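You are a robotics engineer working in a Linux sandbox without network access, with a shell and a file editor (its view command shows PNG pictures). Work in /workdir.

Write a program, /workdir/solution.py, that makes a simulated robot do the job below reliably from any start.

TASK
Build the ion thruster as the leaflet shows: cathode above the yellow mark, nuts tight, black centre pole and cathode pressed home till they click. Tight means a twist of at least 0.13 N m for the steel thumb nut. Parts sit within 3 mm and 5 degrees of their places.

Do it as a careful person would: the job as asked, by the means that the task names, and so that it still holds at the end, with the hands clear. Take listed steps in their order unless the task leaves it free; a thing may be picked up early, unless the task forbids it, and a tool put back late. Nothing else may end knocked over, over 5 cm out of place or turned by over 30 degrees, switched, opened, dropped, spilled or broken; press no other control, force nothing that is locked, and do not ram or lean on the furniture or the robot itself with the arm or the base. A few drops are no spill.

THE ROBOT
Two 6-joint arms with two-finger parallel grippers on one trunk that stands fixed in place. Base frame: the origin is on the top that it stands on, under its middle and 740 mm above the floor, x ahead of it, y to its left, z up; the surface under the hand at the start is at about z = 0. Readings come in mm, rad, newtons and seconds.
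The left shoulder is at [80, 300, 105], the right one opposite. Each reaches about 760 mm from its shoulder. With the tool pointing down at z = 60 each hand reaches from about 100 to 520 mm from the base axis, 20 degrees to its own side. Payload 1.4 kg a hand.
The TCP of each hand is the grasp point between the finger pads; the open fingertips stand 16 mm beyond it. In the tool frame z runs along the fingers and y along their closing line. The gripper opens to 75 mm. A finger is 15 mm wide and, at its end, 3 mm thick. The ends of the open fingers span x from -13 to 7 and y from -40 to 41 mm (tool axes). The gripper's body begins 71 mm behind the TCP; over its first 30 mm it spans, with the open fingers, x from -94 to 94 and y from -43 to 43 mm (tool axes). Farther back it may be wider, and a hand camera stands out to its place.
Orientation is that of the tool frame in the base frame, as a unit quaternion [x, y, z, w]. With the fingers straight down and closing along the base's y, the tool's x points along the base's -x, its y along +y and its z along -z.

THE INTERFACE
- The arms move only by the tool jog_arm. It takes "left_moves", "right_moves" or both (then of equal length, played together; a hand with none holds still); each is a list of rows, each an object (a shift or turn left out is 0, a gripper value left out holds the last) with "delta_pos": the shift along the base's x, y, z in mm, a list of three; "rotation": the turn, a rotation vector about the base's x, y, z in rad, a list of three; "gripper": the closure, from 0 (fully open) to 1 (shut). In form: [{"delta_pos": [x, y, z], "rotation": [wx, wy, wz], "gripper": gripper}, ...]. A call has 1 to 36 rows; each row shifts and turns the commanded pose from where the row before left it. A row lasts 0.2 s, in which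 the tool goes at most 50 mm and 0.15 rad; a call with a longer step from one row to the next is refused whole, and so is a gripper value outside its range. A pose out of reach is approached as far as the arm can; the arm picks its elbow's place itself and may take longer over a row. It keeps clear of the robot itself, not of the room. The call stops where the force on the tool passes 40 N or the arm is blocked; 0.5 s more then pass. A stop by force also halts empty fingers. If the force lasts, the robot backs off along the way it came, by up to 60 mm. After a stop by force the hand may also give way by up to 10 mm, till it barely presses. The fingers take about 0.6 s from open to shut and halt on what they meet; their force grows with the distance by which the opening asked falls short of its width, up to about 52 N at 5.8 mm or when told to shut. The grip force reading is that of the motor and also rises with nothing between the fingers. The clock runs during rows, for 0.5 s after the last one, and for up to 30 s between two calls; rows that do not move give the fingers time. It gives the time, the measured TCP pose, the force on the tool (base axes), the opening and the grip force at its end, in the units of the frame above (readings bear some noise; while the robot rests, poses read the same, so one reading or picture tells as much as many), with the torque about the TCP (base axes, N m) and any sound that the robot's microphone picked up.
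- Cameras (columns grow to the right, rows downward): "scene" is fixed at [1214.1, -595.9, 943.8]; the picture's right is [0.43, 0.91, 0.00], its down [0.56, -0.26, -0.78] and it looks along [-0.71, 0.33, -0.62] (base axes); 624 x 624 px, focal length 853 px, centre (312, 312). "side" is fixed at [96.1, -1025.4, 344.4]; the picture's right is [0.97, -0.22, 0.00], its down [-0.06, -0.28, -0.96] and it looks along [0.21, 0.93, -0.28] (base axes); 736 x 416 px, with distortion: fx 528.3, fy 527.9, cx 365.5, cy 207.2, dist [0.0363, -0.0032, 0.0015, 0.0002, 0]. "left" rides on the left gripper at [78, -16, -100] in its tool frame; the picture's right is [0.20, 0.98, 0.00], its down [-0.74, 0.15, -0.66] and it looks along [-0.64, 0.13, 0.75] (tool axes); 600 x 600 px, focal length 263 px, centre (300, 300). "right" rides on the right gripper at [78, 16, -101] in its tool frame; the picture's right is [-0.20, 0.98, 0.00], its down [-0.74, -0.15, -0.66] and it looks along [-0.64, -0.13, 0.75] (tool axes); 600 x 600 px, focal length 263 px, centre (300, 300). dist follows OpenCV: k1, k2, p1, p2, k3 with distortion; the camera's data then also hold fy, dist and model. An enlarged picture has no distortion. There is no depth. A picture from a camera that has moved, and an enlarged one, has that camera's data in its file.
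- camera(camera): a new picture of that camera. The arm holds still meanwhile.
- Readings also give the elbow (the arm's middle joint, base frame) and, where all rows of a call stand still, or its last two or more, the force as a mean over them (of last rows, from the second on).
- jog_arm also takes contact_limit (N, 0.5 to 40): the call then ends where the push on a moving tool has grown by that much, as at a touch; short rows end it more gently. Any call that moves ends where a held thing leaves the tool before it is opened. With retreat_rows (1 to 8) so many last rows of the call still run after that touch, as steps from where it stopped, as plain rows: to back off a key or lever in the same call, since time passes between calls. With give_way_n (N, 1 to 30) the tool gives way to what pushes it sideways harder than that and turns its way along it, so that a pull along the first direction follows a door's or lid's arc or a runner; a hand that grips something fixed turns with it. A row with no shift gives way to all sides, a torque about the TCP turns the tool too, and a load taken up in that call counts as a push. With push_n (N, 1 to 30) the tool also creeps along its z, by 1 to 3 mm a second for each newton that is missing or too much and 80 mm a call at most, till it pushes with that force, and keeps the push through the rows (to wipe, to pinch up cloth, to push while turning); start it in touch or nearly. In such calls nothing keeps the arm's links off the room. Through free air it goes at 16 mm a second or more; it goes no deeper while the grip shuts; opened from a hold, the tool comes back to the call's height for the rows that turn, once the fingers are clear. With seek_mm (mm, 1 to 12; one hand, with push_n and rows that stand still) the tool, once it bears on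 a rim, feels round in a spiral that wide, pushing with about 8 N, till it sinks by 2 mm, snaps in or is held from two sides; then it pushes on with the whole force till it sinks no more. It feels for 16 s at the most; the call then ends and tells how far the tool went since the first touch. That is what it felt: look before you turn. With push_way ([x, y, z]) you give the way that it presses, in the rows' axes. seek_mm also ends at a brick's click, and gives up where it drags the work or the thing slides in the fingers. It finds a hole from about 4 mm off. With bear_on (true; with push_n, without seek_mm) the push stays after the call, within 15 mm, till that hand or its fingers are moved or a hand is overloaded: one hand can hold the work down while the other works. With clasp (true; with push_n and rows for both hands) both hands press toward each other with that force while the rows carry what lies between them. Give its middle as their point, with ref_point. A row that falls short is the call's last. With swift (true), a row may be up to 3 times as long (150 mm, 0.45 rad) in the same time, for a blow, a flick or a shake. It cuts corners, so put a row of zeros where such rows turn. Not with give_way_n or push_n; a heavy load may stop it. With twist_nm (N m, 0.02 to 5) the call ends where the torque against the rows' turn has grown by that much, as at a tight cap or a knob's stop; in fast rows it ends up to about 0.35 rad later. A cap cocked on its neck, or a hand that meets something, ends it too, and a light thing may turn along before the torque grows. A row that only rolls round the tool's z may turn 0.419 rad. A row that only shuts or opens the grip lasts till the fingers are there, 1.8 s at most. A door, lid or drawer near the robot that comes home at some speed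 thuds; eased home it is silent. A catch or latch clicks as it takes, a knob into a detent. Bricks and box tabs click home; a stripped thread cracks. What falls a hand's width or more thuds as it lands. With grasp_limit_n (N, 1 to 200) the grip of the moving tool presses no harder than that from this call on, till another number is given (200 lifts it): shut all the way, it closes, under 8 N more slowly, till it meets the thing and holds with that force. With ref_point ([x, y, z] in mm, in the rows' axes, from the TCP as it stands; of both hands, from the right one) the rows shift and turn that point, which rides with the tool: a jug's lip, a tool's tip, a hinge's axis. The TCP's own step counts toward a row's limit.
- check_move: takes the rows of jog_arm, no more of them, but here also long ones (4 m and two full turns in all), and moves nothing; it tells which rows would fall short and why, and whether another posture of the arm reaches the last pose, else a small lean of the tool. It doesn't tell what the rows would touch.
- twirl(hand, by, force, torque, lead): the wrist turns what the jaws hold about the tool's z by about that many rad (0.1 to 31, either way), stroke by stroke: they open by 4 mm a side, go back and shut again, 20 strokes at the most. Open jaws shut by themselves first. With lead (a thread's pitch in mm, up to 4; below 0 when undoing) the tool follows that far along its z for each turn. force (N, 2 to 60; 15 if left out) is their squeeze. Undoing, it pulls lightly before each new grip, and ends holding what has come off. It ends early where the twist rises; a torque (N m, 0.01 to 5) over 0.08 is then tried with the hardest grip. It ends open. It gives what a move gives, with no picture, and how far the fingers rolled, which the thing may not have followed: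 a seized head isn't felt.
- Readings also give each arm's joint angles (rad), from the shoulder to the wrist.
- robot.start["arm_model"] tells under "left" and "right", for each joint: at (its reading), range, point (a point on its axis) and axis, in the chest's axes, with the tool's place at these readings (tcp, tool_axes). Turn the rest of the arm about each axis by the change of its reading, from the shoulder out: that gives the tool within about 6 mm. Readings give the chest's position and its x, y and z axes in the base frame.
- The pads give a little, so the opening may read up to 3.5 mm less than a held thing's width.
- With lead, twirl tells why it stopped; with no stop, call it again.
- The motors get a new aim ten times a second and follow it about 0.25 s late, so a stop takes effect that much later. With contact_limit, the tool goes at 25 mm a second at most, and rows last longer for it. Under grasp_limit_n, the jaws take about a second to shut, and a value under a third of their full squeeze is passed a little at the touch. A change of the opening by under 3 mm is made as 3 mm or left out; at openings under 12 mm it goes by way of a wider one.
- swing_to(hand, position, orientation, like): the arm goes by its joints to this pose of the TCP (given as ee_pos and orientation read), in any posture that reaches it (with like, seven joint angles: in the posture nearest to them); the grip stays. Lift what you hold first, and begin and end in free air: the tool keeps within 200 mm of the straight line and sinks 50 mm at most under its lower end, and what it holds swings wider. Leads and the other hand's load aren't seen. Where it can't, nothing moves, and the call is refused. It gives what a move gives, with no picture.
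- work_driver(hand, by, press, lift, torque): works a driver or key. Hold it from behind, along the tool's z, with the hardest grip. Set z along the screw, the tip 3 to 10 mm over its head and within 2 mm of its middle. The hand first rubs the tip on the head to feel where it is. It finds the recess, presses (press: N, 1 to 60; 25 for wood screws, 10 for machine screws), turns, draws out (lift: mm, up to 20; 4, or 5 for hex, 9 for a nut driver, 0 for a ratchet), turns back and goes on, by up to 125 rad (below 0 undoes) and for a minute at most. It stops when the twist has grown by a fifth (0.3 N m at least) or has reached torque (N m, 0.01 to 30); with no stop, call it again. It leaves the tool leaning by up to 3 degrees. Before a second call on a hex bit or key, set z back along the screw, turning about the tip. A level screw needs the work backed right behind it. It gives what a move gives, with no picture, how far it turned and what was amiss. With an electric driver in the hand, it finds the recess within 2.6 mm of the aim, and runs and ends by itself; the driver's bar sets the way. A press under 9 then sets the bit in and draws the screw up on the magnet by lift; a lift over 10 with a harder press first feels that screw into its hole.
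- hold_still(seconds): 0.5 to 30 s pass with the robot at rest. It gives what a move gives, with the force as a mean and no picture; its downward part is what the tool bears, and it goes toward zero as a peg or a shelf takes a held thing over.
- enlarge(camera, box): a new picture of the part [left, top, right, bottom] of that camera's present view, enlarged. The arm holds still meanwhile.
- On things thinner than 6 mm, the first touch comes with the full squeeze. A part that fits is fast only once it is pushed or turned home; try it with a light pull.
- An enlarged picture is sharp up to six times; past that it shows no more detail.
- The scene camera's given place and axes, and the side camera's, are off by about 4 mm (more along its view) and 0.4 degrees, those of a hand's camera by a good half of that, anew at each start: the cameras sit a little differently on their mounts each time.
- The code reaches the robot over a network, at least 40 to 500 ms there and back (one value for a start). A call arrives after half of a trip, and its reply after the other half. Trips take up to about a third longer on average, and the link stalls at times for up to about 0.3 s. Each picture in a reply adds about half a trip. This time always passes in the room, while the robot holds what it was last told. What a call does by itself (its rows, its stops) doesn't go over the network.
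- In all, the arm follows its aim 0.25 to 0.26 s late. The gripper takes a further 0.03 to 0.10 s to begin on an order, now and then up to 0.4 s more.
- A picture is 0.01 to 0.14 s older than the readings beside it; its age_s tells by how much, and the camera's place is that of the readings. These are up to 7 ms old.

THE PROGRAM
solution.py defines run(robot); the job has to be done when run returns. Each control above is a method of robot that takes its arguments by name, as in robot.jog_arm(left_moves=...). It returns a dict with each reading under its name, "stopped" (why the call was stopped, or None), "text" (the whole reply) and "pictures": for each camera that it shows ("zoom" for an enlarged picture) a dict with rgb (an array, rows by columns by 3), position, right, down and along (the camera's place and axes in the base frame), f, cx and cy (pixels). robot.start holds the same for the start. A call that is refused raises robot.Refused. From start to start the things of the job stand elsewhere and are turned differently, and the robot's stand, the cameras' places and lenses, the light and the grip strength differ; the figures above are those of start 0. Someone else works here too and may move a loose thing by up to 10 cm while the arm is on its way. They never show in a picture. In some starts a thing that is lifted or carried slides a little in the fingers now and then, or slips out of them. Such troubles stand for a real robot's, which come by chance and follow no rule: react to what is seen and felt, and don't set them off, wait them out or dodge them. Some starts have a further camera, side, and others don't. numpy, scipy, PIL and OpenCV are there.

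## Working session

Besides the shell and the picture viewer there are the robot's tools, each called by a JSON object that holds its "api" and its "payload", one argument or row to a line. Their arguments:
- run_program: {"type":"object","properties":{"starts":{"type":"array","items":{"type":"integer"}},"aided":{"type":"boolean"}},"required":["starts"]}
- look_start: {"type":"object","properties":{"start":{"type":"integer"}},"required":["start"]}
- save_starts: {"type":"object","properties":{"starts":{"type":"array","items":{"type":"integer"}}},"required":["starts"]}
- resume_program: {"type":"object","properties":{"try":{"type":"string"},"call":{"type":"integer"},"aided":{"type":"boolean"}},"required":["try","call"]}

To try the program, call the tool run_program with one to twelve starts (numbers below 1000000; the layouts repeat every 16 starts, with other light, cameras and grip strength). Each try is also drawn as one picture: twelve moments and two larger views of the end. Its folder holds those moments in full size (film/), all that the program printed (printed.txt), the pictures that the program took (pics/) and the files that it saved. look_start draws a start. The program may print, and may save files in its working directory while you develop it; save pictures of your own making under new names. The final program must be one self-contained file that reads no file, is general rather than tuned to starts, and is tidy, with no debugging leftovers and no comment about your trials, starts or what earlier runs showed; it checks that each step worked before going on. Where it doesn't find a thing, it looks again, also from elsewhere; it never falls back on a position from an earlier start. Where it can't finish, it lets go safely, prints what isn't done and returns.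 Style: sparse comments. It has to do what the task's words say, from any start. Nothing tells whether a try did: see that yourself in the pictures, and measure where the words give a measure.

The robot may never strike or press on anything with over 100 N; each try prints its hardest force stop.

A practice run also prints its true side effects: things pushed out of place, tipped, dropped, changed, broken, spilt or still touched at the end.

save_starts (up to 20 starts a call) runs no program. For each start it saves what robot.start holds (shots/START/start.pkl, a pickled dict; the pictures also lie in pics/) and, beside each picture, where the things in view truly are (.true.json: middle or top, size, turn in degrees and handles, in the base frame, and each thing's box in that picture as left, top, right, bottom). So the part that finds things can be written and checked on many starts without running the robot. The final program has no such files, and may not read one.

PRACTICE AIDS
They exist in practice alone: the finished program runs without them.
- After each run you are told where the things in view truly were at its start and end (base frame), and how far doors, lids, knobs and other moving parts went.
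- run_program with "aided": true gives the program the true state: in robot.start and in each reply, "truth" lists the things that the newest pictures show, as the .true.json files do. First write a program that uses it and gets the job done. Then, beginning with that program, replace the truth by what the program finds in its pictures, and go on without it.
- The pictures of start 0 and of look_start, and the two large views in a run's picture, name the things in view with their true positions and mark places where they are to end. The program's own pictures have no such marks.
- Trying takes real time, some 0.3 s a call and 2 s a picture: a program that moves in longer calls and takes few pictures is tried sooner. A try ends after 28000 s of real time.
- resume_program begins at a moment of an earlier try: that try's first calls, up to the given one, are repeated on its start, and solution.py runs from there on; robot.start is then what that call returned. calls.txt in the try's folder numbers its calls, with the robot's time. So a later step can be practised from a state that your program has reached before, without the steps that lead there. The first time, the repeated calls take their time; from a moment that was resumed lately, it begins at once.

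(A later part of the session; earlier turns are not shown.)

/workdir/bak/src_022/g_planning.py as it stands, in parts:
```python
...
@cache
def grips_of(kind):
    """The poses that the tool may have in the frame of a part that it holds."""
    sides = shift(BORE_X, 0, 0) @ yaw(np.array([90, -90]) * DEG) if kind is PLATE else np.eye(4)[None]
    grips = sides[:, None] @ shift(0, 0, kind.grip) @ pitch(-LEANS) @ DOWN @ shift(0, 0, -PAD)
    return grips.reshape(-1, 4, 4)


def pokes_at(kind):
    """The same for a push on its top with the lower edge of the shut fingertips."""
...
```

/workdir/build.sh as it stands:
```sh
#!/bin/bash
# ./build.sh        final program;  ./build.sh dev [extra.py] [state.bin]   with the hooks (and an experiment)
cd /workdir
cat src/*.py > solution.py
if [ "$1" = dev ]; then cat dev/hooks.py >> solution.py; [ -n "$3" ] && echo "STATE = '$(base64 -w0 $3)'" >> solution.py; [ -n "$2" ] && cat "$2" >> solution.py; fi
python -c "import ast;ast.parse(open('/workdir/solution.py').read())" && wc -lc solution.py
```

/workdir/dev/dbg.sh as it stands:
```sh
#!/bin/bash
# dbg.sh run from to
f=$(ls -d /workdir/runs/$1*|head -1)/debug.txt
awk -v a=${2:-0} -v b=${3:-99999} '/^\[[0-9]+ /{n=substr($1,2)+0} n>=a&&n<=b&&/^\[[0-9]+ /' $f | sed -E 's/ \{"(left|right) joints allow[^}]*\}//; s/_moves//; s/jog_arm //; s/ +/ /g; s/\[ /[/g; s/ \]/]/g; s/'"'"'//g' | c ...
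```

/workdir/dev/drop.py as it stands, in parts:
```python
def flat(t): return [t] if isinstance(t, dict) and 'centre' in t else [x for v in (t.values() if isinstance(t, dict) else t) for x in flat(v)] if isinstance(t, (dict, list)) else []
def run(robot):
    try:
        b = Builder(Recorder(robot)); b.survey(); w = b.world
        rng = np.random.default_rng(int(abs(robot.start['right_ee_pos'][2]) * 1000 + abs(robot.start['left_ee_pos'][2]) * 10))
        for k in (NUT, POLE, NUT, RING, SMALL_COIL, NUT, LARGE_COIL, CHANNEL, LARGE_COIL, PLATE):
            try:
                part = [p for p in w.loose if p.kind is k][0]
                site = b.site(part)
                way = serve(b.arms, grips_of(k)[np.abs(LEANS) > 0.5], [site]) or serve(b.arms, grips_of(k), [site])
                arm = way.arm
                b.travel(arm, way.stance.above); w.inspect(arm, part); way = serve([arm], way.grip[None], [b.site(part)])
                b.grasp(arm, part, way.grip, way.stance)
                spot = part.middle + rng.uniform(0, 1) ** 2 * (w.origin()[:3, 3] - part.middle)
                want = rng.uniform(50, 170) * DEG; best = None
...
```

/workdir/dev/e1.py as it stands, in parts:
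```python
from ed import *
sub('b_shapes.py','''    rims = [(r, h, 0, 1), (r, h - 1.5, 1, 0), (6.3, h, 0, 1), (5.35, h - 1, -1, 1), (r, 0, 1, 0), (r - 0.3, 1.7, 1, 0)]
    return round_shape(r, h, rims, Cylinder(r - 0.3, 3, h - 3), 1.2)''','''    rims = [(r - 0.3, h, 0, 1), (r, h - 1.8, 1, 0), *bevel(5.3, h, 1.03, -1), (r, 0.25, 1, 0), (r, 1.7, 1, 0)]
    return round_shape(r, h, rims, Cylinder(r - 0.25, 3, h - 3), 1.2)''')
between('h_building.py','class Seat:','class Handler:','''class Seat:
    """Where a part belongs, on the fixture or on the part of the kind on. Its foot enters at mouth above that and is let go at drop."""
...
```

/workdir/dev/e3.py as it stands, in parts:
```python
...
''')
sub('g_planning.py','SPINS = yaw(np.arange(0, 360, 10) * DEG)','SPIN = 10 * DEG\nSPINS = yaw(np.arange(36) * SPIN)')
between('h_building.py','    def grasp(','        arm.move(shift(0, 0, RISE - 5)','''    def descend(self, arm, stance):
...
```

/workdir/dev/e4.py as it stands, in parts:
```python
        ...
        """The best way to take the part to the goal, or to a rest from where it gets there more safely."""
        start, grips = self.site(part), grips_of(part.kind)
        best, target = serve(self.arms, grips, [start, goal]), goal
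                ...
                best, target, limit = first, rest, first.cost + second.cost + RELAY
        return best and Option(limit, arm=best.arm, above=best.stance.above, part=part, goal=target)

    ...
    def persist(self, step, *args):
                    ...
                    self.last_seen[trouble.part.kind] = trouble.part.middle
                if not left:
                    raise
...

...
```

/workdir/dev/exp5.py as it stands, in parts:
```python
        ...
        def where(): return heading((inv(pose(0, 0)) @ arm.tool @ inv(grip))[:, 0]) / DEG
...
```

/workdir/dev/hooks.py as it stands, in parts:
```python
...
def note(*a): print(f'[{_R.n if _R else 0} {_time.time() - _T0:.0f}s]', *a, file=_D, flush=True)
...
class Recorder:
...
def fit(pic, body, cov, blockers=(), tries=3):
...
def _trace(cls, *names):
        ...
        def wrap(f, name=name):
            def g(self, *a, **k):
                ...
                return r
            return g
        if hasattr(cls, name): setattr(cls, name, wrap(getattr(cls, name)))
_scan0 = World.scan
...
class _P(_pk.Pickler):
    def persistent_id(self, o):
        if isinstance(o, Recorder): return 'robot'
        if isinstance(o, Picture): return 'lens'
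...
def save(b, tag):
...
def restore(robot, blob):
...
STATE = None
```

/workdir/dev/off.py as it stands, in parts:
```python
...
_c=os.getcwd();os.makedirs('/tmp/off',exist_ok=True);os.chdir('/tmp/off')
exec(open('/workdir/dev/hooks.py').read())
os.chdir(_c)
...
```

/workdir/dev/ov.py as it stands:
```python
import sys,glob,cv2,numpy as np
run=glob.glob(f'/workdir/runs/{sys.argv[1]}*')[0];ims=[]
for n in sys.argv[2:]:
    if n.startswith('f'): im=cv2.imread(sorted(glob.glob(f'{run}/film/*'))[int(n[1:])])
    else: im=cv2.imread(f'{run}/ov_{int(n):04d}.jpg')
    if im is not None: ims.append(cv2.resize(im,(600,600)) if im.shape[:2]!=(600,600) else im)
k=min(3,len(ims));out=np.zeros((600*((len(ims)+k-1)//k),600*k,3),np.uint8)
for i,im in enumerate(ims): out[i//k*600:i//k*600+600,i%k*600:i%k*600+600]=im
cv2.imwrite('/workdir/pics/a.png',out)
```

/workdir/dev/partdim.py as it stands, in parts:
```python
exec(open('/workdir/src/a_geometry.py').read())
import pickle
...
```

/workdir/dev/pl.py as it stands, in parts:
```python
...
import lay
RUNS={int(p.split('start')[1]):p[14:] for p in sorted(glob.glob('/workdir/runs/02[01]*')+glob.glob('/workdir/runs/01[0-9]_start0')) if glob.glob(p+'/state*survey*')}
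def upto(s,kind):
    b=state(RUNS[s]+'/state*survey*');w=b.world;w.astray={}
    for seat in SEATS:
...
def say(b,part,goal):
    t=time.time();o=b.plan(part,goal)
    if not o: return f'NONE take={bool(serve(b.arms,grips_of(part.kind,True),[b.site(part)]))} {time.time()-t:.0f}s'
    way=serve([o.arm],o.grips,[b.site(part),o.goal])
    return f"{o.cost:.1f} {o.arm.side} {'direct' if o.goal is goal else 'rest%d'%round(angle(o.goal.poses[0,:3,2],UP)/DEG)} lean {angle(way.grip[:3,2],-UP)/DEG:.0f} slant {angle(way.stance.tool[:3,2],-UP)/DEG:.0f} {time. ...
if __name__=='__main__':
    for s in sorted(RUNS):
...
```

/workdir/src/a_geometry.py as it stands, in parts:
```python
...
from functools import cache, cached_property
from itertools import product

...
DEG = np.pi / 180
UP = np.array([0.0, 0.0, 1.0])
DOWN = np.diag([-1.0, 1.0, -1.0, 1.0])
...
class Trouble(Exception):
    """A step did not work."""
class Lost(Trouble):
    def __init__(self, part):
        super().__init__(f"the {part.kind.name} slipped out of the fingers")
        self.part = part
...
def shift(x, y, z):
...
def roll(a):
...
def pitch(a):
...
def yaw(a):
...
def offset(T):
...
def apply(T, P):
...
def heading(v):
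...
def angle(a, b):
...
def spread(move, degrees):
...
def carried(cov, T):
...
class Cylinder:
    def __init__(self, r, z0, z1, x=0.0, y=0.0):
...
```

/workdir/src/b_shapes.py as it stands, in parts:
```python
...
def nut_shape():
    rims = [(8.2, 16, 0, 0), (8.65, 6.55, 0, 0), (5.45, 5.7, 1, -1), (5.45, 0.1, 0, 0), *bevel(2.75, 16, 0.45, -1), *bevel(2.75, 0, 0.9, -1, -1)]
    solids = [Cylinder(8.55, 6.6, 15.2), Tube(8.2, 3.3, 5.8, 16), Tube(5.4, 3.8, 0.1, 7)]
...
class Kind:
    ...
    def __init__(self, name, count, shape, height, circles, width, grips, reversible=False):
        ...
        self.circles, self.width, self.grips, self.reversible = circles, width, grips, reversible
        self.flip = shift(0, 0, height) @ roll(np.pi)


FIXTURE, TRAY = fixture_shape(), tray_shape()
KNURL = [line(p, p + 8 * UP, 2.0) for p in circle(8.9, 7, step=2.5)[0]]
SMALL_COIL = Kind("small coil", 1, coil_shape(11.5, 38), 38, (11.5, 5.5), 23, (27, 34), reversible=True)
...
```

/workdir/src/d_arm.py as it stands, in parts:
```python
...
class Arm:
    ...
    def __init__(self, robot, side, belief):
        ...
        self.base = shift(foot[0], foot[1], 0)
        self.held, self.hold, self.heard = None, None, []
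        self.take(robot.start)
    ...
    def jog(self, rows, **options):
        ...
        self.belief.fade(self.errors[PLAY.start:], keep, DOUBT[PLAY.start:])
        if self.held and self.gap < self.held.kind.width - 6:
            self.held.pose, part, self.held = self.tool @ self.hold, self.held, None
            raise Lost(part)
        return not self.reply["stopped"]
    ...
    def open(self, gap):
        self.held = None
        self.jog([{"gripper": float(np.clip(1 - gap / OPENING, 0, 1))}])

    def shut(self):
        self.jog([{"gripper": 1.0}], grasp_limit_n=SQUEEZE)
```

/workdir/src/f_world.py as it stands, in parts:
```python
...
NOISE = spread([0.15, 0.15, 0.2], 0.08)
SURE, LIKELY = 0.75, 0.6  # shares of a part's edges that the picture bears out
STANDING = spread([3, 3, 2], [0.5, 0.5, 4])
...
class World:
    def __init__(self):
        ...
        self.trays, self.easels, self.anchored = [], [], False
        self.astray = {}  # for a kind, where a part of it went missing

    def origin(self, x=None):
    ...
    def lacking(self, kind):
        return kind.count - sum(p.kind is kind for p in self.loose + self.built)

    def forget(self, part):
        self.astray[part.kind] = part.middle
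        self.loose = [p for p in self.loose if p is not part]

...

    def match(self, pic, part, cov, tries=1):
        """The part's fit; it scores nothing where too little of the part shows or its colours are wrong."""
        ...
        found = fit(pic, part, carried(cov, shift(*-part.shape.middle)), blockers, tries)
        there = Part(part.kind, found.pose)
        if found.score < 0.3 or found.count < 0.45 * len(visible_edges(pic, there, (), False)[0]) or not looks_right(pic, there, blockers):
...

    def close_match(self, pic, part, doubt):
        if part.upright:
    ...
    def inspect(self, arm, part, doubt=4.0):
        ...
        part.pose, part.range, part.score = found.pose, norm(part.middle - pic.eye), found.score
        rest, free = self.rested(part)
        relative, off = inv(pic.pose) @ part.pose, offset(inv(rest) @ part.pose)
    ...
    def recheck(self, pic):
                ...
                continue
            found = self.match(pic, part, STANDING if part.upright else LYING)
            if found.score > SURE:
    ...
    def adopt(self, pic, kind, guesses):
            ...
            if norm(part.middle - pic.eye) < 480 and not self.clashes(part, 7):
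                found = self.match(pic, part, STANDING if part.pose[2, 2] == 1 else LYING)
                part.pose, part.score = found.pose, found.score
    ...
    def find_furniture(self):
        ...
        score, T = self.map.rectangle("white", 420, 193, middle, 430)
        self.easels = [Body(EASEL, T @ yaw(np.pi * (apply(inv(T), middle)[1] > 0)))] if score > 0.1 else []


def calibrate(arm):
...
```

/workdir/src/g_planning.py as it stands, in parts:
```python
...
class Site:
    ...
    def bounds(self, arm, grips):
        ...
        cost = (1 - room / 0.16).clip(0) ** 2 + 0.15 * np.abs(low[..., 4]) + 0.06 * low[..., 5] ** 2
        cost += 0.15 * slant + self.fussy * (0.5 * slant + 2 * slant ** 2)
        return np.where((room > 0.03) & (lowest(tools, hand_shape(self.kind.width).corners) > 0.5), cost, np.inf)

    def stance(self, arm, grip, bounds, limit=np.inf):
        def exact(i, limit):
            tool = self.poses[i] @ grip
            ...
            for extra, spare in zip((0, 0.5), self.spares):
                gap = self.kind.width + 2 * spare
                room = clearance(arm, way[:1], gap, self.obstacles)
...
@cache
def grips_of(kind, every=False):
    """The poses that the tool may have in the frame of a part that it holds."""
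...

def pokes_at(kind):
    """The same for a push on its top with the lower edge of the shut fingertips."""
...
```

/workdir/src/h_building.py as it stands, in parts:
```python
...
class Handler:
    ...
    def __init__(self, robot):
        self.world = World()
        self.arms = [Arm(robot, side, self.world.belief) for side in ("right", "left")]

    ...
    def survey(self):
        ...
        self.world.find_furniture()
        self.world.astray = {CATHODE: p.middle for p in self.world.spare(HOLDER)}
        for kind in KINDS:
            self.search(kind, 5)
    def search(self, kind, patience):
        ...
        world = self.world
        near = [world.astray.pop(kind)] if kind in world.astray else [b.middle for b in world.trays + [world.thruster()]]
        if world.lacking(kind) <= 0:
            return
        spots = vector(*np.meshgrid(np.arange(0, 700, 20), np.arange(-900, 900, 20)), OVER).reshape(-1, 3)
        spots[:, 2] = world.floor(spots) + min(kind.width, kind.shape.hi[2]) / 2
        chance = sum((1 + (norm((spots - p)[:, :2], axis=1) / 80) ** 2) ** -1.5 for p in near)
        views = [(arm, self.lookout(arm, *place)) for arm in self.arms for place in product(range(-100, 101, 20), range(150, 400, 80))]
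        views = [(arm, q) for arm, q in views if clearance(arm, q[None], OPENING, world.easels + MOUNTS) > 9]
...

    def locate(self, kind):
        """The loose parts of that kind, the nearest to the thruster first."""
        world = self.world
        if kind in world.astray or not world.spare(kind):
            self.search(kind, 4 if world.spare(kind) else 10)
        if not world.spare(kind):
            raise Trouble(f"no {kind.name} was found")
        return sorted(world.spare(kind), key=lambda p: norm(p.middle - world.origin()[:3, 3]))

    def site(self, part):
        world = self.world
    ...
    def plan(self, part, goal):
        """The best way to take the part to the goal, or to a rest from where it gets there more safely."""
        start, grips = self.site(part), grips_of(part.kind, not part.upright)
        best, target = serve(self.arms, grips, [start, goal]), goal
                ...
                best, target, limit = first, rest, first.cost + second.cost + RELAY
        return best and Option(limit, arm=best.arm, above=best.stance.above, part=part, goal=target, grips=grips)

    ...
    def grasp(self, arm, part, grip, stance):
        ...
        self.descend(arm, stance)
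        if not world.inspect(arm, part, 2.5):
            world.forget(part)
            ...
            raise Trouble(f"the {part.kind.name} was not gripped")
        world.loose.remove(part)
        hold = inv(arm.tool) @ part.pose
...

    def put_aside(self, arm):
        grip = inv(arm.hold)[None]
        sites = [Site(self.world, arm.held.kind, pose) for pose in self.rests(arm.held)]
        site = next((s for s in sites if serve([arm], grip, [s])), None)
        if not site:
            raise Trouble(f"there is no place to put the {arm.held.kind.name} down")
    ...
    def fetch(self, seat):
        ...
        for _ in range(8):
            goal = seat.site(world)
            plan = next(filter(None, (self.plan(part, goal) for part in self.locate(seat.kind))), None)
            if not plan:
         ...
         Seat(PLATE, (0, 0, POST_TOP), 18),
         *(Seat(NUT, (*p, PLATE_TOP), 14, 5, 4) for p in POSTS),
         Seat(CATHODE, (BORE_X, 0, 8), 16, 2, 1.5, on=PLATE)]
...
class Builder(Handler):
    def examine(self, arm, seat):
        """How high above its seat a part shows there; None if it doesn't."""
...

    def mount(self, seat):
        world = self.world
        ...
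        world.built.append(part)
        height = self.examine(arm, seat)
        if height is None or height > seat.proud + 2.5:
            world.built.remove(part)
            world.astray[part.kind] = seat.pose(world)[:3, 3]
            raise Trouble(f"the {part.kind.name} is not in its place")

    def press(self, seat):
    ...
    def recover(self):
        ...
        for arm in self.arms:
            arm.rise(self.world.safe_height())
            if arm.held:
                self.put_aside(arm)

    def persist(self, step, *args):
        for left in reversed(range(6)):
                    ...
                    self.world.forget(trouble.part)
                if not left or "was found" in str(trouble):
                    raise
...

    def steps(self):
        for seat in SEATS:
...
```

View /workdir/pics/a.png

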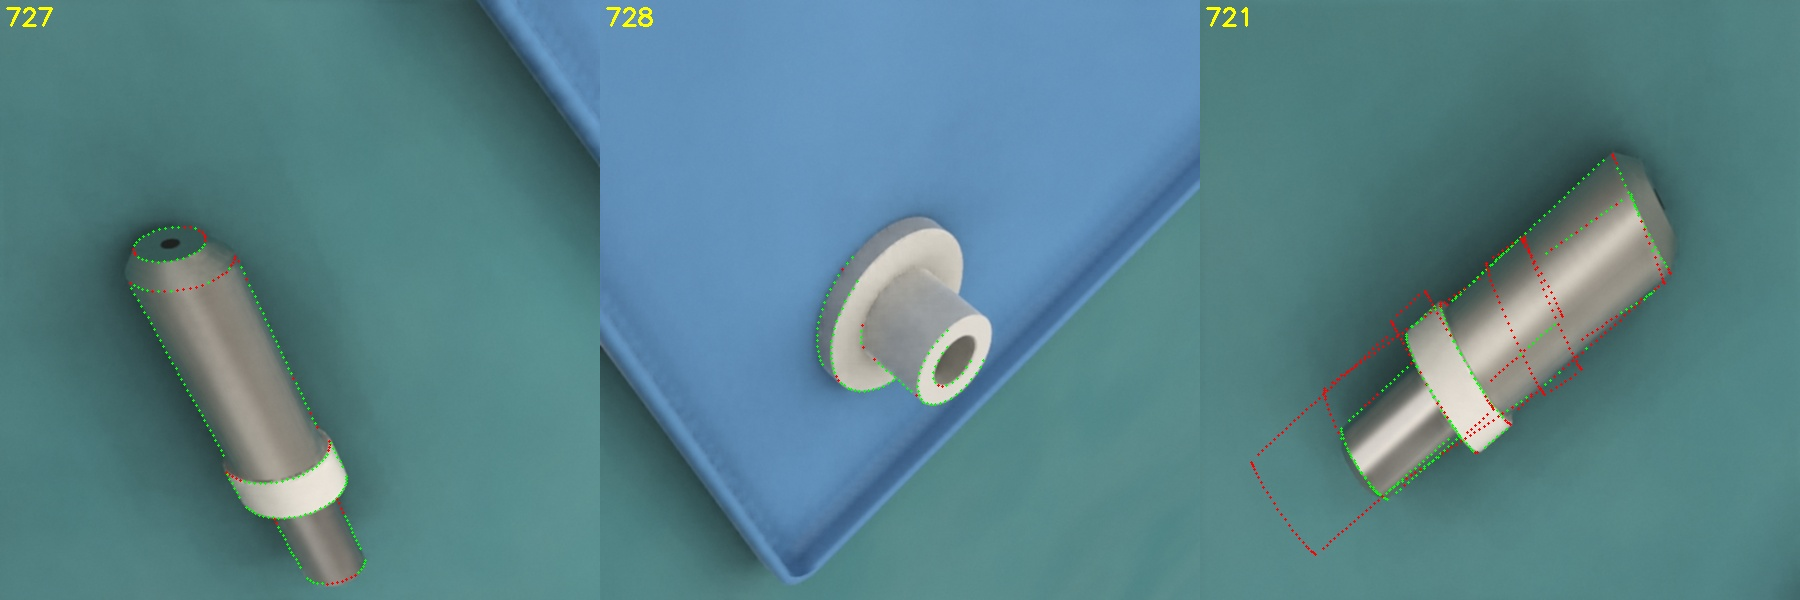

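```bash
cd /workdir; grep -E "(scan .* \+ \[.*centre pole.*\] - |tile .*\['centre pole)" runs/023*/debug.txt | sed -E "s/runs.023_//; s/.debug.txt//; s/scan.*('centre pole[^']*').*/\1/" | cut -c1-150;  dev/dbg.sh 023_start12 153 164 170 | head -34
```

```text
start0:[63 122s] 'centre pole@[ 199. -399.   10.] 0.81'
start1:[64 132s] 'centre pole@[ 451. -415.    9.] 0.79'
start11:[74 163s] 'centre pole@[ 190. -490.   10.] 0.86'
start11:[170 374s] 'centre pole@[ 192. -491.   11.] 0.68'
start12:[66 138s] 'centre pole@[ 625. -407.   10.] 0.67'
start12:[72 150s] 'centre pole@[ 179. -496.   11.] 0.85'
start2:[63 132s] 'centre pole@[ 374. -571.   10.] 0.94'
start4:[66 124s] 'centre pole@[ 292. -398.   10.] 0.92'
start6:[71 147s] 'centre pole@[ 278. -459.   10.] 0.83'
start9:[63 118s] 'centre pole@[ 599. -100.   13.] 0.67'
start9:[68 127s] 'centre pole@[ 246. -314.   11.] 0.85'
[153 331s] {right: 16} [188.2 -498.3 137.3] F [-0.1 -0.2 1.4] M [0.02 0.02 0.02] gap 57.8 0.1 
[154 332s] fit recheck match cathode 0.52/235 [5.74 2.23 0.99 3.29 -8.19 0.02] at [228.4 -569.2 18.] f=263
[155 333s] fit inspect match cathode 0.88/229 [0.43 0.62 -0.32 -0.76 1.56 -0.] at [227.7 -571.6 12.9] f=1579
[155 334s] scan 1.8s + [] - []
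[155 334s] grasp right centre pole@[180. -497. 12.] [0. 0. 23.5 0. 180. 0.] opt(cost=0.00 above=[-1.02 0.08 2.02 1.06 -0.02 0.05] gap=37.00)
[156 336s] {right: 1} [187.7 -497.9 137.1] F [1.4 -0.8 0.9] M [0.02 0.01 -0.03] gap 36.6 0.0 
[157 337s] {right: 5} [187.3 -497.2 60.1] F [-0.6 0.6 -0.1] M [0. -0.01 -0.03] gap 36.6 0.1 
[158 338s] fit inspect match centre pole 0.00/0 [0. 0. 0. 0. 0. 0.] at [179.9 -497. 4.] f=1579
[158 338s] fit inspect match centre pole 0.87/158 [-0.47 0.36 -0.7 0.22 -0.39 0.] at [180. -496.4 3.3] f=1579
[159 340s] {right: 3, contact_limit: 12} [187.2 -497.2 34.9] F [-0.6 -0.8 0.6] M [0.01 0.01 -0.01] gap 36.6 0.0 
[160 340s] fit inspect match centre pole 0.00/0 [0. 0. 0. 0. 0. 0.] at [179.8 -496.3 3.6] f=1579
[160 341s] fit inspect match centre pole 0.92/172 [0.1 -0.79 0.39 -0.05 0.27 -0.] at [179.2 -496.8 4.] f=1579
[161 342s] {right: 1, contact_limit: 12} [186.4 -496.7 28.7] F [0.2 0. 0.6] M [-0.02 0.02 0.01] gap 36.6 0.2 
[162 343s] {right: 1, grasp_limit_n: 50} [186.7 -496.6 28.1] F [-0.5 0.5 0.] M [0.01 -0.03 0.] gap 21.4 50.8 
[163 344s] {right: 3} [187.1 -497.1 56.7] F [-0.3 -0.4 -1.] M [0. -0.01 -0.01] gap 21.4 50.9 
[163 344s] fetch -> right
[163 344s] bring right .
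[164 347s] {right: 21} [241.9 -475.2 145.5] F [-2. 1.3 -2.] M [-0.04 -0.02 0.] gap 0.0 39.4 {stopped: row 10 (right hand): the held thing left the tool, stopped in row 10
[164 347s] bring TROUBLE the centre pole slipped out of the fingers
[164 347s] mount TROUBLE the centre pole slipped out of the fingers
[164 347s] recover
[164 347s] mount seat centre pole[0. 0. 82.]
[164 347s] fetch seat centre pole[0. 0. 82.]
[164 347s] locate centre pole
[164 347s] search centre pole 4
[164 347s] locate -> [centre pole@[625. -407. 10.]]
[164 347s] plan centre pole@[625. -407. 10.] site[375. -258. 84.]
[164 352s] fetch TROUBLE the centre pole cant be reached
[164 352s] mount TROUBLE the centre pole cant be reached
[164 352s] recover
[164 352s] mount seat centre pole[0. 0. 82.]
[164 352s] fetch seat centre pole[0. 0. 82.]
[164 352s] locate centre pole
[164 352s] locate -> [centre pole@[625. -407. 10.]]
```

```bash
cd /workdir; grep -E "match centre pole" runs/023_start12/debug.txt | head -4 | cut -c1-150; python dev/ov.py 023_start12 66; cp pics/a.png pics/b.png; python dev/ov.py 023_start9 63; python - <<'EOF'
import cv2,numpy as np
a=cv2.imread('/workdir/pics/a.png');b=cv2.imread('/workdir/pics/b.png');cv2.imwrite('/workdir/pics/a.png',cv2.resize(np.hstack([b,a]),None,fx=.7,fy=.7))
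EOF
cat src/e_finding.py | sed -n 1,75p
```

```text
[66 137s]   fit inspect match centre pole 0.52/190 [ -4.55   1.39 -10.55  -0.78  -0.47   0.  ] at [ 623.  -408.6   -9.8] f=1579
[66 137s]   fit inspect match centre pole 0.67/165 [  2.56   0.26   3.98 -24.18 -36.63   1.47] at [ 630.1 -409.8    4.7] f=1579
[66 137s]   fit inspect match centre pole 0.54/263 [5.41 7.03 9.8  0.43 9.39 0.02] at [ 630.  -413.    15.1] f=1579
[66 138s]   fit inspect match centre pole 0.54/237 [ 1.84  8.24 -2.01  1.02  4.34 -0.06] at [ 620.1 -410.3   22. ] f=1579
# ---------------------------------------------------------------- finding things

class Part(Body):
    def __init__(self, kind, pose):
        super().__init__(kind.shape, pose)
        self.kind, self.score, self.range = kind, 0.0, np.inf

    @property
    def upright(self):
        return self.pose[2, 2] > 0.9


def tints(colour):
    """Red and blue against green, and the brightness."""
    r, g, b = np.moveaxis(colour + 4.0, -1, 0)
    return r / g, b / g, g


def yellowish(colour):
    red, blue, light = tints(colour)
    return (blue < 0.68) & (red > 0.85) & ~coppery(colour) & (light > 30)


def fixture_guesses(pic):
    """Poses of the fixture around the picture's yellow patches; the camera's tilt may be far off."""
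    P, D = (a[::3] for a in joined(FIXTURE.edges[:4]))
    turns = yaw(np.arange(0, 360, 5) * DEG) @ shift(-69, 0, -12)
    points, ways = (np.einsum("kij,nj->kni", turns[:, :3], np.c_[a, np.full(len(a), w)]) for a, w in ((P, 1), (D, 0)))
    _, _, stats, centres = cv2.connectedComponentsWithStats(yellowish(pic.soft).astype(np.uint8))
    pose, guesses = pic.pose, []
    for area, centre in zip(stats[1:, 4], centres[1:]):
        spot = pic.on_level(centre, 12)
        patch = pic.project(spot + np.array([(14.5 * i, 14.5 * j, 0) for i, j in CORNERS]))
        if norm(spot - pic.eye) > 800 or not 0.2 < area / (cv2.contourArea(patch.astype(np.float32)) + 1) < 2.5:
            continue
        for cant, nod in product(np.arange(-6, 7, 3) * DEG, np.arange(-8, 9, 2) * DEG):
            pic.pose = pic.tool @ roll(cant) @ pitch(nod) @ inv(pic.tool) @ pose
            spot = pic.on_level(centre, 12)
            score = support(pic, *pic.tangents(points + spot, ways), 4).mean(1)
            guesses.append((score.max(), pose @ inv(pic.pose) @ shift(*spot) @ turns[score.argmax()]))
        pic.pose = pose
    return [T for _, T in sorted(guesses, key=lambda g: -g[0])[:6]]


class Plan:
    """A picture as seen from straight above, true to scale at one height."""

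    def __init__(self, pic, level, size=640):
        self.corner = np.r_[pic.on_level(pic.centre * [1, 0.6], level)[:2].clip(pic.eye[:2] - 200, pic.eye[:2] + 200) - size / 2, level]
        self.pic, self.level = pic, level
        uv = pic.project(self.corner + vector(*np.meshgrid(np.arange(size), np.arange(size)), 0))
        self.shown = sample(pic.free, uv) * pic.inside(uv)
        self.colour = sample(pic.soft, uv)
        self.field = direction_field(self.colour, sample(pic.plain, uv) * self.shown, pic.grain, 2)

    def place(self, rows, cols, level):
        return self.pic.on_level(self.pic.project(self.corner + vector(cols, rows, 0)), level)

    def circles(self, radii, level, most):
        """Centres of the best matches to concentric circles."""
        scale = (self.pic.eye[2] - self.level) / (self.pic.eye[2] - level)
        n = int(max(radii) * scale) + 4
        x, y = np.meshgrid(np.arange(-n, n + 1), np.arange(-n, n + 1))
        band = sum(np.exp(-0.5 * (np.hypot(x, y) - r * scale) ** 2) / r ** 0.5 for r in radii)
        band /= band.sum()
        a = 2 * np.arctan2(y, x)
        score = -sum(cv2.filter2D(self.field[..., i], -1, band * f(a)) for i, f in enumerate((np.cos, np.sin)))
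        return self.place(*peaks(score, 9, 0.1, most), level)


def brass_heading(pic, spot):
    turns = np.arange(0, 360, 4) * DEG
    block = vector(*np.meshgrid(np.arange(32, 48, 3), np.arange(-9, 10, 3)), 24).reshape(-1, 3)
    share = yellowish(pic.colours(spot + np.einsum("kij,nj->kni", yaw(turns)[:, :3, :3], block))).mean(1)
    return np.angle(share ** 4 @ np.exp(1j * turns)) if share.max() > 0.3 else None
```

View /workdir/pics/a.png

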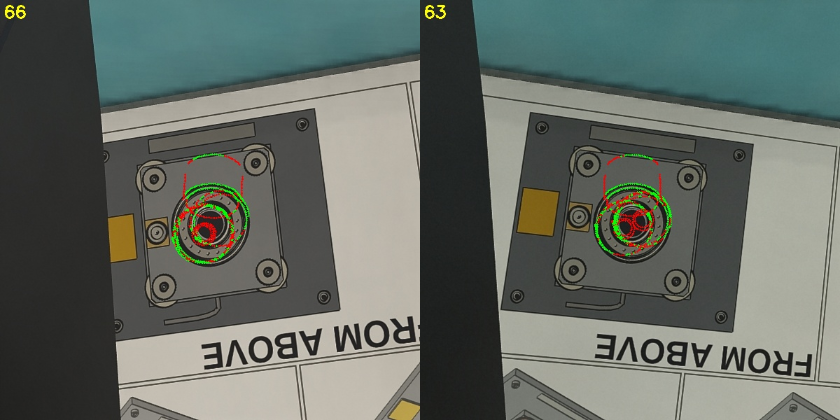

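```bash
cd /workdir; dev/e <<'EOF'
sub('b_shapes','''        self.flip = shift(0, 0, height) @ roll(np.pi)
''','''        self.flip = shift(0, 0, height) @ roll(np.pi)

    def span(self, grip):
        return self.height if abs(grip[2, 1]) > 0.7 else self.width
''')
sub('b_shapes','rims = [(8.2, 16, 0, 0), (8.65, 6.55, 0, 0)','rims = [(8.25, 16, 0, 0), (8.7, 6.55, 0, 0)')
sub('f_world','SURE, LIKELY = 0.75, 0.6 ','SURE, FAIR, LIKELY = 0.75, 0.7, 0.6 ')
sub('f_world','''        self.astray = {}  # for a kind, where a part of it went missing
''','''        self.clues = {kind: [] for kind in KINDS}  # where parts went missing
''')
sub('f_world','''        return kind.count - sum(p.kind is kind for p in self.loose + self.built)
''','''        return kind.count - sum(p.kind is kind for p in self.built) - sum(p.score > FAIR for p in self.spare(kind))
''')
sub('f_world','''        self.astray[part.kind] = part.middle
''','''        self.clues[part.kind].append(part.middle)
''')
between('f_world','    def match(self','        there = Part','''    def match(self, pic, part, pose, cov, tries=1):
        """The part's fit near the pose; it scores nothing where too little of the part shows or its colours are wrong."""
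        blockers = self.blockers(pic.arm, part)
        found = fit(pic, Body(part.shape, pose), carried(cov, shift(*-part.shape.middle)), blockers, tries)
''')
between('f_world','    def close_match(self','        rest, free = self.rested(part)','''    def close_match(self, pic, part, pose, doubt):
        if pose[2, 2] > 0.9:
            erect = shift(*apply(pose, part.shape.middle)) @ yaw(heading(pose[:, 0])) @ shift(*-part.shape.middle)
            found = self.match(pic, part, erect, spread(doubt, [1, 1, 4]), 3)
        else:
            found = self.match(pic, part, pose, spread(doubt, [5, 5, 1]), 3)
        return found if found.score > SURE else max(found, self.match(pic, part, pose, spread(doubt, 8), 3), key=lambda f: f.score)

    def inspect(self, arm, part, doubt=4.0):
        """Measures a loose part in an enlarged picture; tells whether it is there and, if it is new, which way round."""
        pic, kind, new = arm.zoom(part.points, 3 * doubt + 5), part.kind, part not in self.loose
        found = self.close_match(pic, part, part.pose, doubt)
        if new and kind in (CHANNEL, POLE, NUT, CATHODE):
            other, found = sorted((found, self.close_match(pic, part, found.pose @ kind.flip, doubt)), key=lambda f: f.evidence)
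            if other.evidence > 0.75 * found.evidence:
                return False
        if found.score < (0.64 if new else LIKELY if part.upright else 0.5):
            return False
        if kind.reversible and found.pose[2, 2] < -0.5:
            found = self.close_match(pic, part, found.pose @ kind.flip, 1.0)
        part.pose, part.range, part.score = found.pose, norm(part.middle - pic.eye), max(found.score, 0 if new else part.score)
''')
sub('f_world','self.match(pic, part, STANDING if part.upright else LYING)','self.match(pic, part, part.pose, STANDING if part.upright else LYING)')
sub('f_world','self.match(pic, part, STANDING if part.pose[2, 2] == 1 else LYING)','self.match(pic, part, part.pose, STANDING if part.pose[2, 2] == 1 else LYING)')
sub('f_world','''if score > 0.1 else []
''','''if score > 0.1 else []
        self.loose = [p for p in self.loose if all(easel.clearance(p.middle[None]) > -3 for easel in self.easels) or p.score > SURE]
''')
sub('g_planning','''        cost += 0.15 * slant + self.fussy * (0.5 * slant + 2 * slant ** 2)
        return np.where((room > 0.03) & (lowest(tools, hand_shape(self.kind.width).corners) > 0.5), cost, np.inf)
''','''        cost += 0.15 * slant + self.fussy * (0.5 * slant + 2 * slant ** 2)
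        cost += 0.3 * (np.abs(grips[:, 2:3] @ [0, 0, PAD, 1] - self.kind.grips[0]) > 0.1)
        clear = (lowest(tools, hand_shape(self.kind.width).corners) > 0.5) & (np.abs(tools[..., 2, 1]) < 0.7)
        return np.where((room > 0.03) & clear, cost, np.inf)
''')
sub('g_planning','gap = self.kind.width + 2 * spare','gap = self.kind.span(grip) + 2 * spare')
between('g_planning','def grips_of(','def pokes_at','''def grips_of(kind):
    """The poses that the tool may have in the frame of a part that it holds, across it or by its ends."""
    sides = shift(BORE_X, 0, 0) @ yaw(np.array([90, -90]) * DEG) if kind is PLATE else np.eye(4)[None]
    ends = [shift(0, 0, kind.height / 2) @ roll(np.array([90, -90]) * DEG)] * (kind is not PLATE)
    return np.vstack([side @ shift(0, 0, z) @ pitch(-LEANS) for z in kind.grips for side in sides] + ends) @ DOWN @ shift(0, 0, -PAD)


''')
sub('d_arm','self.held, self.hold, self.heard = None, None, []','self.held, self.hold, self.heard, self.squeezing = None, None, [], False')
sub('d_arm','self.gap < self.held.kind.width - 6','self.gap < self.held.kind.span(inv(self.hold)) - 6')
sub('d_arm','''        self.held = None
        self.jog([{"gripper": float''','''        self.held, self.squeezing = None, False
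        self.jog([{"gripper": float''')
sub('d_arm','''    def shut(self):
''','''    def shut(self):
        self.squeezing = True
''')
sub('h_building','''        self.world.astray = {CATHODE: p.middle for p in self.world.spare(HOLDER)}
''','''        self.world.clues[CATHODE] += [p.middle for p in self.world.spare(HOLDER)]
''')
sub('h_building','''        near = [world.astray.pop(kind)] if kind in world.astray else [b.middle for b in world.trays + [world.thruster()]]
''','')
sub('h_building','''        chance = sum((1 + (norm((spots - p)[:, :2], axis=1) / 80) ** 2) ** -1.5 for p in near)
''','''        near = [(p, 1) for p in world.clues[kind]] + [(b.middle, 0.1) for b in world.trays + [world.thruster()]]
        chance = sum(weight * (1 + (norm((spots - p)[:, :2], axis=1) / 80) ** 2) ** -1.5 for p, weight in near)
''')
sub('h_building','''            if world.lacking(kind) <= 0:
                return

    def locate''','''            if world.lacking(kind) <= 0:
                world.clues[kind].clear()
                return

    def locate''')
between('h_building','    def locate(self','    def site(self, part)','''    def locate(self, kind):
        """The loose parts of that kind, the nearest to the thruster first."""
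        world = self.world
        self.search(kind, 3 if world.spare(kind) else 10)
        if not world.spare(kind):
            raise Trouble(f"no {kind.name} was found")
        return sorted(world.spare(kind), key=lambda p: (p.score <= FAIR, norm(p.middle - world.origin()[:3, 3])))

''')
sub('h_building','grips_of(part.kind, not part.upright)','grips_of(part.kind)')
sub('h_building',', goal=target, grips=grips)',', goal=target)')
between('h_building','        if not world.inspect(arm, part, 2.5):','        world.loose.remove(part)','''        if not (world.inspect(arm, part, 2.5) or world.inspect(arm, part, 8)):
            raise Lost(part, "is not where it was")
        if norm(part.middle - apply(stance.pose, part.shape.middle)) > 10:
            raise Trouble(f"the {part.kind.name} has moved")
        arm.move(shift(0, 0, RISE - 5) @ part.pose @ grip, shift(0, 0, 7) @ part.pose @ grip, contact_limit=12)
        if not world.inspect(arm, part, 1.5):
            raise Trouble(f"the {part.kind.name} is not between the fingers")
        arm.move(part.pose @ grip, contact_limit=12)
        arm.shut()
        if not -4.5 < arm.gap - part.kind.span(grip) < 3:
            raise Lost(part, "was not gripped")
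''')
sub('a_geometry','''    def __init__(self, part):
        super().__init__(f"the {part.kind.name} slipped out of the fingers")''','''    def __init__(self, part, how):
        super().__init__(f"the {part.kind.name} {how}")''')
sub('d_arm','raise Lost(part)','raise Lost(part, "slipped out of the fingers")')
between('h_building','    def put_aside(self','        if not site:','''    def put_aside(self, arm):
        site = next((s for s in self.rests(arm.held) if serve([arm], inv(arm.hold)[None], [s])), None)
''')
between('h_building','            goal = seat.site(world)\n            plan =','            if way:','''            goal, parts = seat.site(world), self.locate(seat.kind)
            plan = next(filter(None, (self.plan(part, goal) for part in parts)), None)
            if not plan:
                raise Lost(parts[0], "can't be reached")
            arm, part = plan.arm, plan.part
            reared = lifted(arm, plan.above, world.safe_height())[1] < -0.7  # there the arm is known least well
            self.travel(arm, next(viewpoints(world, arm, part.middle), plan.above) if reared else plan.above)
            world.scan(arm.picture())
            way = part in world.loose and serve([arm], grips_of(part.kind), [self.site(part), plan.goal])
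''')
between('h_building','    def examine(self','    def mount(self','''    def examine(self, arm, seat, proud):
        """Tells whether the part shows in its seat, about so much above it; if it doesn't from here, from elsewhere."""
        world, part = self.world, seat.part
        for q in [None, *islice(viewpoints(world, arm, seat.pose(world)[:3, 3]), 2)]:
            if q is not None:
                self.travel(arm, q)
            pic = arm.zoom(Body(part.shape, seat.pose(world)).points, 30)
            world.sight_thruster(pic)
            found = fit(pic, Body(part.shape, world.origin() @ part.pose), spread([0.5, 0.5, 1.5], 0.5), world.blockers(arm, part))
            off = offset(inv(seat.pose(world)) @ found.pose)
            if found.score > 0.5 and off[2] < proud + 2.5:
                if seat.kind in (CHANNEL, PLATE):
                    part.pose = seat.local @ shift(*off[:2], 0) @ yaw(off[5])
                return True
        return False

''')
sub('h_building','''        height = self.examine(arm, seat)
        if height is None or height > seat.proud + 2.5:
            world.built.remove(part)
            world.astray[part.kind] = seat.pose(world)[:3, 3]
            raise Trouble(f"the {part.kind.name} is not in its place")
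''','''        if not self.examine(arm, seat, seat.proud):
            world.built.remove(part)
            raise Lost(Part(part.kind, seat.pose(world)), "is not in its place")
''')
sub('h_building','''        height = self.examine(arm, seat)
        if not tight or height is None or height > 1.8:
''','''        if not (tight and self.examine(arm, seat, 0)):
''')
sub('h_building','''            arm.rise(self.world.safe_height())
''','''            if arm.squeezing and not arm.held:
                arm.open(arm.gap + 8)
            arm.rise(self.world.safe_height())
''')
sub('h_building','''if not left or "was found" in str(trouble):''','''if not left:''')
sub('h_building','14, 5, 4) for p in POSTS','14, 5, 4.5) for p in POSTS')
sub('a_geometry','from itertools import product','from itertools import islice, product')
EOF
sed -n 1,16p src/a_geometry.py; grep -n astray src/*; ./build.sh; sed -i "s/glob.glob('\/workdir\/runs\/02\[01\]\*')/glob.glob('\/workdir\/runs\/02[0123]*')/; s/w.astray={}/w.clues={k:[] for k in KINDS}/; s/grips_of(part.kind,True)/grips_of(part.kind)/; s/o.grips/grips_of(part.kind)/; s/lean {angle/span {part.kind.span(way.grip)} lean {angle/" dev/pl.py; cd dev; timeout 550 python pl.py
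```

```text
"""Builds the ion thruster. Lengths are in mm, angles in rad, poses are 4x4 matrices."""
from functools import cache, cached_property
from itertools import islice, product

import cv2
import numpy as np
from numpy.linalg import inv, norm
from scipy.spatial import ConvexHull
from scipy.spatial.transform import Rotation

DEG = np.pi / 180
UP = np.array([0.0, 0.0, 1.0])
DOWN = np.diag([-1.0, 1.0, -1.0, 1.0])
CORNERS = ((1, 1), (-1, 1), (-1, -1), (1, -1))


 1893 89377 solution.py
0 [ 298.71 -542.36    7.04] 2.0 right direct span 14 lean 78 slant 13 5s
1 [ 626.12 -286.02   11.36] 6.5 right rest92 span 14 lean 114 slant 24 26s
2 [ 366.41 -655.48   11.27] NONE take=False 2s
4 [ 424.85 -337.01   12.8 ] 2.2 right direct span 14 lean 78 slant 22 8s
6 [ 145.89 -377.21    7.13] 3.9 right direct span 14 lean 84 slant 11 14s
7 [ 235.56 -217.13    6.58] 3.0 right direct span 14 lean 78 slant 15 8s
9 [ 366.14 -159.05   15.85] 0.7 right direct span 14 lean 48 slant 37 0s
10 [ 225.54 -180.9     7.11] 2.5 right direct span 14 lean 84 slant 8 9s
11 [ 368.81 -501.92   12.08] 2.1 right direct span 14 lean 84 slant 8 6s
12 [ 209.33 -551.23   11.62] 2.6 right direct span 14 lean 78 slant 15 9s
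15 [ 164.17 -393.09   12.49] NONE take=False 11s
```

```bash
cd /workdir; dev/e <<'EOF'
sub('h_building','''        if norm(part.middle - apply(stance.pose, part.shape.middle)) > 10:
''','''        if clearance(arm, arm.joints(shift(0, 0, 3) @ part.pose @ grip)[None], stance.gap, world.things(part)) < -3:
''')
EOF
grep -E "(grasp right cathode|plan cathode|plan ->.*cathode)" runs/023_start2/debug.txt | cut -c1-200; cd dev; cat > why.py <<'EOF'
from pl import *
def why(b,part,n=8):
    site=b.site(part);G=grips_of(part.kind);print(part.middle,'axis',part.pose[:3,2],[(getattr(o,'kind',o.shape).__dict__.get('name','?'),o.middle.round()) for o in site.obstacles if norm(o.middle-part.middle)<200])
    for arm in b.arms:
        B=site.bounds(arm,G);print(arm.side,np.isfinite(B).sum());rows=[]
        for i in np.argsort(B.ravel())[:300]:
            k,s=divmod(i,B.shape[1])
            if not np.isfinite(B[k,s]): break
            tool=site.poses[s]@G[k];q=arm.joints(tool)[None];gap=part.kind.span(G[k])+7
            way=arm.joints(shift(0,0,np.linspace(0,30,4))@tool);arc=between([way[-1],lifted(arm,way[-1],site.height)],.07)
            c=[[clearance(arm,qq,gap,[o]) for o in site.obstacles] for qq in (q,np.vstack([way[1:],arc[1:]]))]
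            rows.append((np.min(c),B[k,s],k//60,LEANS[k%60]/DEG,angle(tool[:3,2],-UP)/DEG,np.min(c,1),[site.obstacles[j].middle.round() for j in np.argmin(c,1)],q[0]))
        for r in sorted(rows,key=lambda r:-r[0])[:n]: print(*[round(x,1) if isinstance(x,float) else x for x in r])
if __name__=='__main__':
    for s in map(int,sys.argv[1:]):
        b,seat=upto(s,CATHODE);why(b,b.world.spare(CATHODE)[0],4)
EOF
python why.py 2 15
```

```text
[695 1319s] plan cathode@[ 366. -655.   12.] site[ 373. -325.   92.]
[695 1356s] plan -> opt(cost=5.31 arm=right above=[-0.85  0.93  0.74  1.29 -0.01  0.01] part=cathode@[ 366. -655.   12.] goal=site[ 156. -554.    8.] grips=[[[ 0.99  0.   -0.1   1.25]
[698 1387s] grasp right cathode@[ 366. -653.   12.] [-11.7   0.   36.5   0.   78.    0. ] opt(cost=1.79 above=[-0.85  0.91  0.77  1.28 -0.01  0.01] gap=21.00)
[715 1416s] plan cathode@[ 156. -580.    8.] site[ 373. -325.   92.]
[715 1420s] plan -> opt(cost=1.71 arm=right above=[-1.3   0.54  1.5   1.35 -0.02  0.36] part=cathode@[ 156. -580.    8.] goal=site[ 373. -325.   92.] grips=[[[ 0.99  0.   -0.1   1.25]
[718 1425s] grasp right cathode@[ 159. -578.    7.] [-11.7   0.   47.5   0.  102.    0. ] opt(cost=0.84 above=[-1.3   0.57  1.44  1.36 -0.02  0.38] gap=28.00)
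[ 366.41 -655.48   11.27] axis [ 0.72 -0.69 -0.01] [('cathode holder', array([ 386., -639.,    8.])), ('?', array([ 448., -552.,   -0.]))]
right 148
0.3 0.4 2 132.0 41.4 [0.25 1.71] [array([ 386., -639.,    8.]), array([ 386., -639.,    8.])] [-0.88  0.4   1.89  0.15 -0.07  0.01]
0.2 0.4 2 126.0 35.4 [0.23 2.25] [array([ 386., -639.,    8.]), array([ 386., -639.,    8.])] [-0.87  0.46  1.74  0.34 -0.06  0.01]
0.2 0.4 2 120.0 29.4 [0.17 2.87] [array([ 386., -639.,    8.]), array([ 386., -639.,    8.])] [-0.87  0.54  1.58  0.52 -0.05  0.  ]
0.1 0.2 0 102.0 11.5 [0.14 4.44] [array([ 386., -639.,    8.]), array([ 386., -639.,    8.])] [-0.85  0.91  0.89  1.15 -0.02  0.  ]
left 0
[ 164.17 -393.09   12.49] axis [-1.   -0.05 -0.03] [('cathode holder', array([ 181., -419.,   12.])), ('?', array([ 276., -368.,   -0.])), ('?', array([  60., -300.,   80.]))]
right 449
0.4 0.4 2 -84.0 12.4 [0.43 4.21] [array([ 276., -368.,   -0.]), array([ 181., -419.,   12.])] [-0.79 -0.3   2.48  1.01 -0.24 -0.89]
0.0 0.4 2 -126.0 34.2 [0.05 0.85] [array([ 181., -419.,   12.]), array([ 181., -419.,   12.])] [-0.35  0.31  2.19  1.21  0.2  -0.38]
0.0 0.4 2 -108.0 16.2 [0.03 2.71] [array([ 181., -419.,   12.]), array([  60., -300.,   80.])] [-0.43 -0.02  2.36  1.07  0.11 -0.51]
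-0.1 0.4 2 -120.0 28.2 [-0.07  1.47] [array([ 181., -419.,   12.]), array([ 181., -419.,   12.])] [-0.37  0.2   2.25  1.16  0.17 -0.42]
left 0
```

```bash
cd /workdir; dev/e <<'EOF'
sub('g_planning','spares=(7.0, 3.5)','spares=(7.0, 3.5, 1.5)')
sub('g_planning','zip((0, 0.5), self.spares)','zip((0, 0.5, 1.3), self.spares)')
EOF
cd dev; timeout 550 python pl.py
```

```text
0 [ 298.71 -542.36    7.04] 2.0 right direct span 14 lean 78 slant 13 6s
1 [ 626.12 -286.02   11.36] 4.5 right direct span 14 lean 96 slant 33 5s
2 [ 366.41 -655.48   11.27] 5.7 right rest92 span 14 lean 102 slant 11 43s
4 [ 424.85 -337.01   12.8 ] 2.2 right direct span 14 lean 78 slant 22 9s
6 [ 145.89 -377.21    7.13] 3.9 right direct span 14 lean 84 slant 11 18s
7 [ 235.56 -217.13    6.58] 3.0 right direct span 14 lean 78 slant 15 9s
9 [ 366.14 -159.05   15.85] 0.7 right direct span 14 lean 48 slant 37 0s
10 [ 225.54 -180.9     7.11] 2.5 right direct span 14 lean 84 slant 8 10s
11 [ 368.81 -501.92   12.08] 2.1 right direct span 14 lean 84 slant 8 7s
12 [ 209.33 -551.23   11.62] 2.6 right direct span 14 lean 78 slant 15 10s
15 [ 164.17 -393.09   12.49] 4.9 right direct span 14 lean 84 slant 12 21s
```

```bash
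cd /workdir; dev/e <<'EOF'
sub('h_building','''        site = next((s for s in self.rests(arm.held) if serve([arm], inv(arm.hold)[None], [s])), None)
''','''        sites = self.rests(arm.held) + [self.site(arm.held)]
        site = next((s for limit in (1.0, np.inf) for s in sites if serve([arm], inv(arm.hold)[None], [s], limit)), None)
''')
between('h_building','    def persist(self','    def steps(self','''    def withdraw(self):
        self.recover()
        for arm in self.arms:
            self.park(arm)

    def persist(self, step, *args):
        """Tells whether the step worked within a few attempts."""
        for attempt in range(7):
            try:
                if attempt:
                    self.recover()
                step(*args)
                return True
            except (Trouble, self.refused) as trouble:
                print(f"{step.__name__}: {trouble}")
                if isinstance(trouble, Lost):
                    self.world.forget(trouble.part)
        return False

''')
sub('h_building','''        self.world = World()
''','''        self.world, self.refused = World(), robot.Refused
''')
open('/workdir/src/h_building.py','a').write('''

def run(robot):
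    builder = Builder(robot)
    steps = list(builder.steps())
    if builder.persist(builder.survey):
        while steps and builder.persist(*steps[0]):
            del steps[0]
    left = [f"{step.__name__} the {seat.kind.name}" for step, seat in steps]
    if not builder.persist(builder.withdraw):
        left.append("clear the hands")
    print("Not done: " + ", ".join(left) if left else "The thruster is built.")
''')
EOF
cat > dev/full.py <<'EOF'
def run(robot):
    try:
        if STATE: b = restore(robot, STATE); b.refused = robot.Refused
        else:
            b = Builder(Recorder(robot)); b.done = 0; b.survey(); save(b, 'survey')
        for step, seat in list(b.steps())[b.done:]:
            if not b.persist(step, seat): break
            b.done += 1
            save(b, f's{b.done}')
        print('DONE' if b.done == 20 else 'FAILED', b.persist(b.withdraw))
    except Exception:
        note(_tb.format_exc()); print(_tb.format_exc()[-200:])
EOF
python - <<'EOF'
p='/workdir/dev/hooks.py';s=open(p).read()
s=s.replace("        if isinstance(o, Recorder): return 'robot'","        if isinstance(o, Recorder) or o is _R.Refused: return 'robot'")
s=s.replace("            return g\n","            g.__name__ = name\n            return g\n")
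open(p,'w').write(s)
EOF
cat > dev/pl2.py <<'EOF'
from pl import *
rng=np.random.default_rng(int(sys.argv[1]))
for kind in (NUT,POLE,LARGE_COIL,SMALL_COIL,CHANNEL,RING,CATHODE):
  for tilt in (90,180) if not kind.reversible and kind is not CATHODE else (90,):
    for rep in range(2):
        s=rng.choice(sorted(RUNS));b,seat=upto(s,kind);w=b.world
        part=max(w.spare(kind),key=lambda p:p.score);o=w.origin()[:3,3];m0=part.middle
        for _ in range(200):
            p=m0+rng.random()*(o-m0)+rng.normal(size=3)*40;p[2]=10
            T=yaw(rng.random()*7)@pitch(tilt*DEG)@shift(*-kind.shape.middle);part.pose=shift(p[0],p[1],w.floor(p)-lowest(T,kind.shape.corners))@T
            if not w.clashes(part,.3) and all(t.clearance(part.points,0)>-.3 for t in w.trays): break
        print(s,kind.name,tilt,part.middle.round(),say(b,part,seat.site(w)),flush=True)
EOF
cp -r src bak/src_024; ./build.sh dev dev/full.py; cd dev; (python pl2.py 0 > /tmp/pl2_0.txt 2>&1 &) ; (python pl2.py 1 > /tmp/pl2_1.txt 2>&1 &)
```

```text
 2056 98243 solution.py
```

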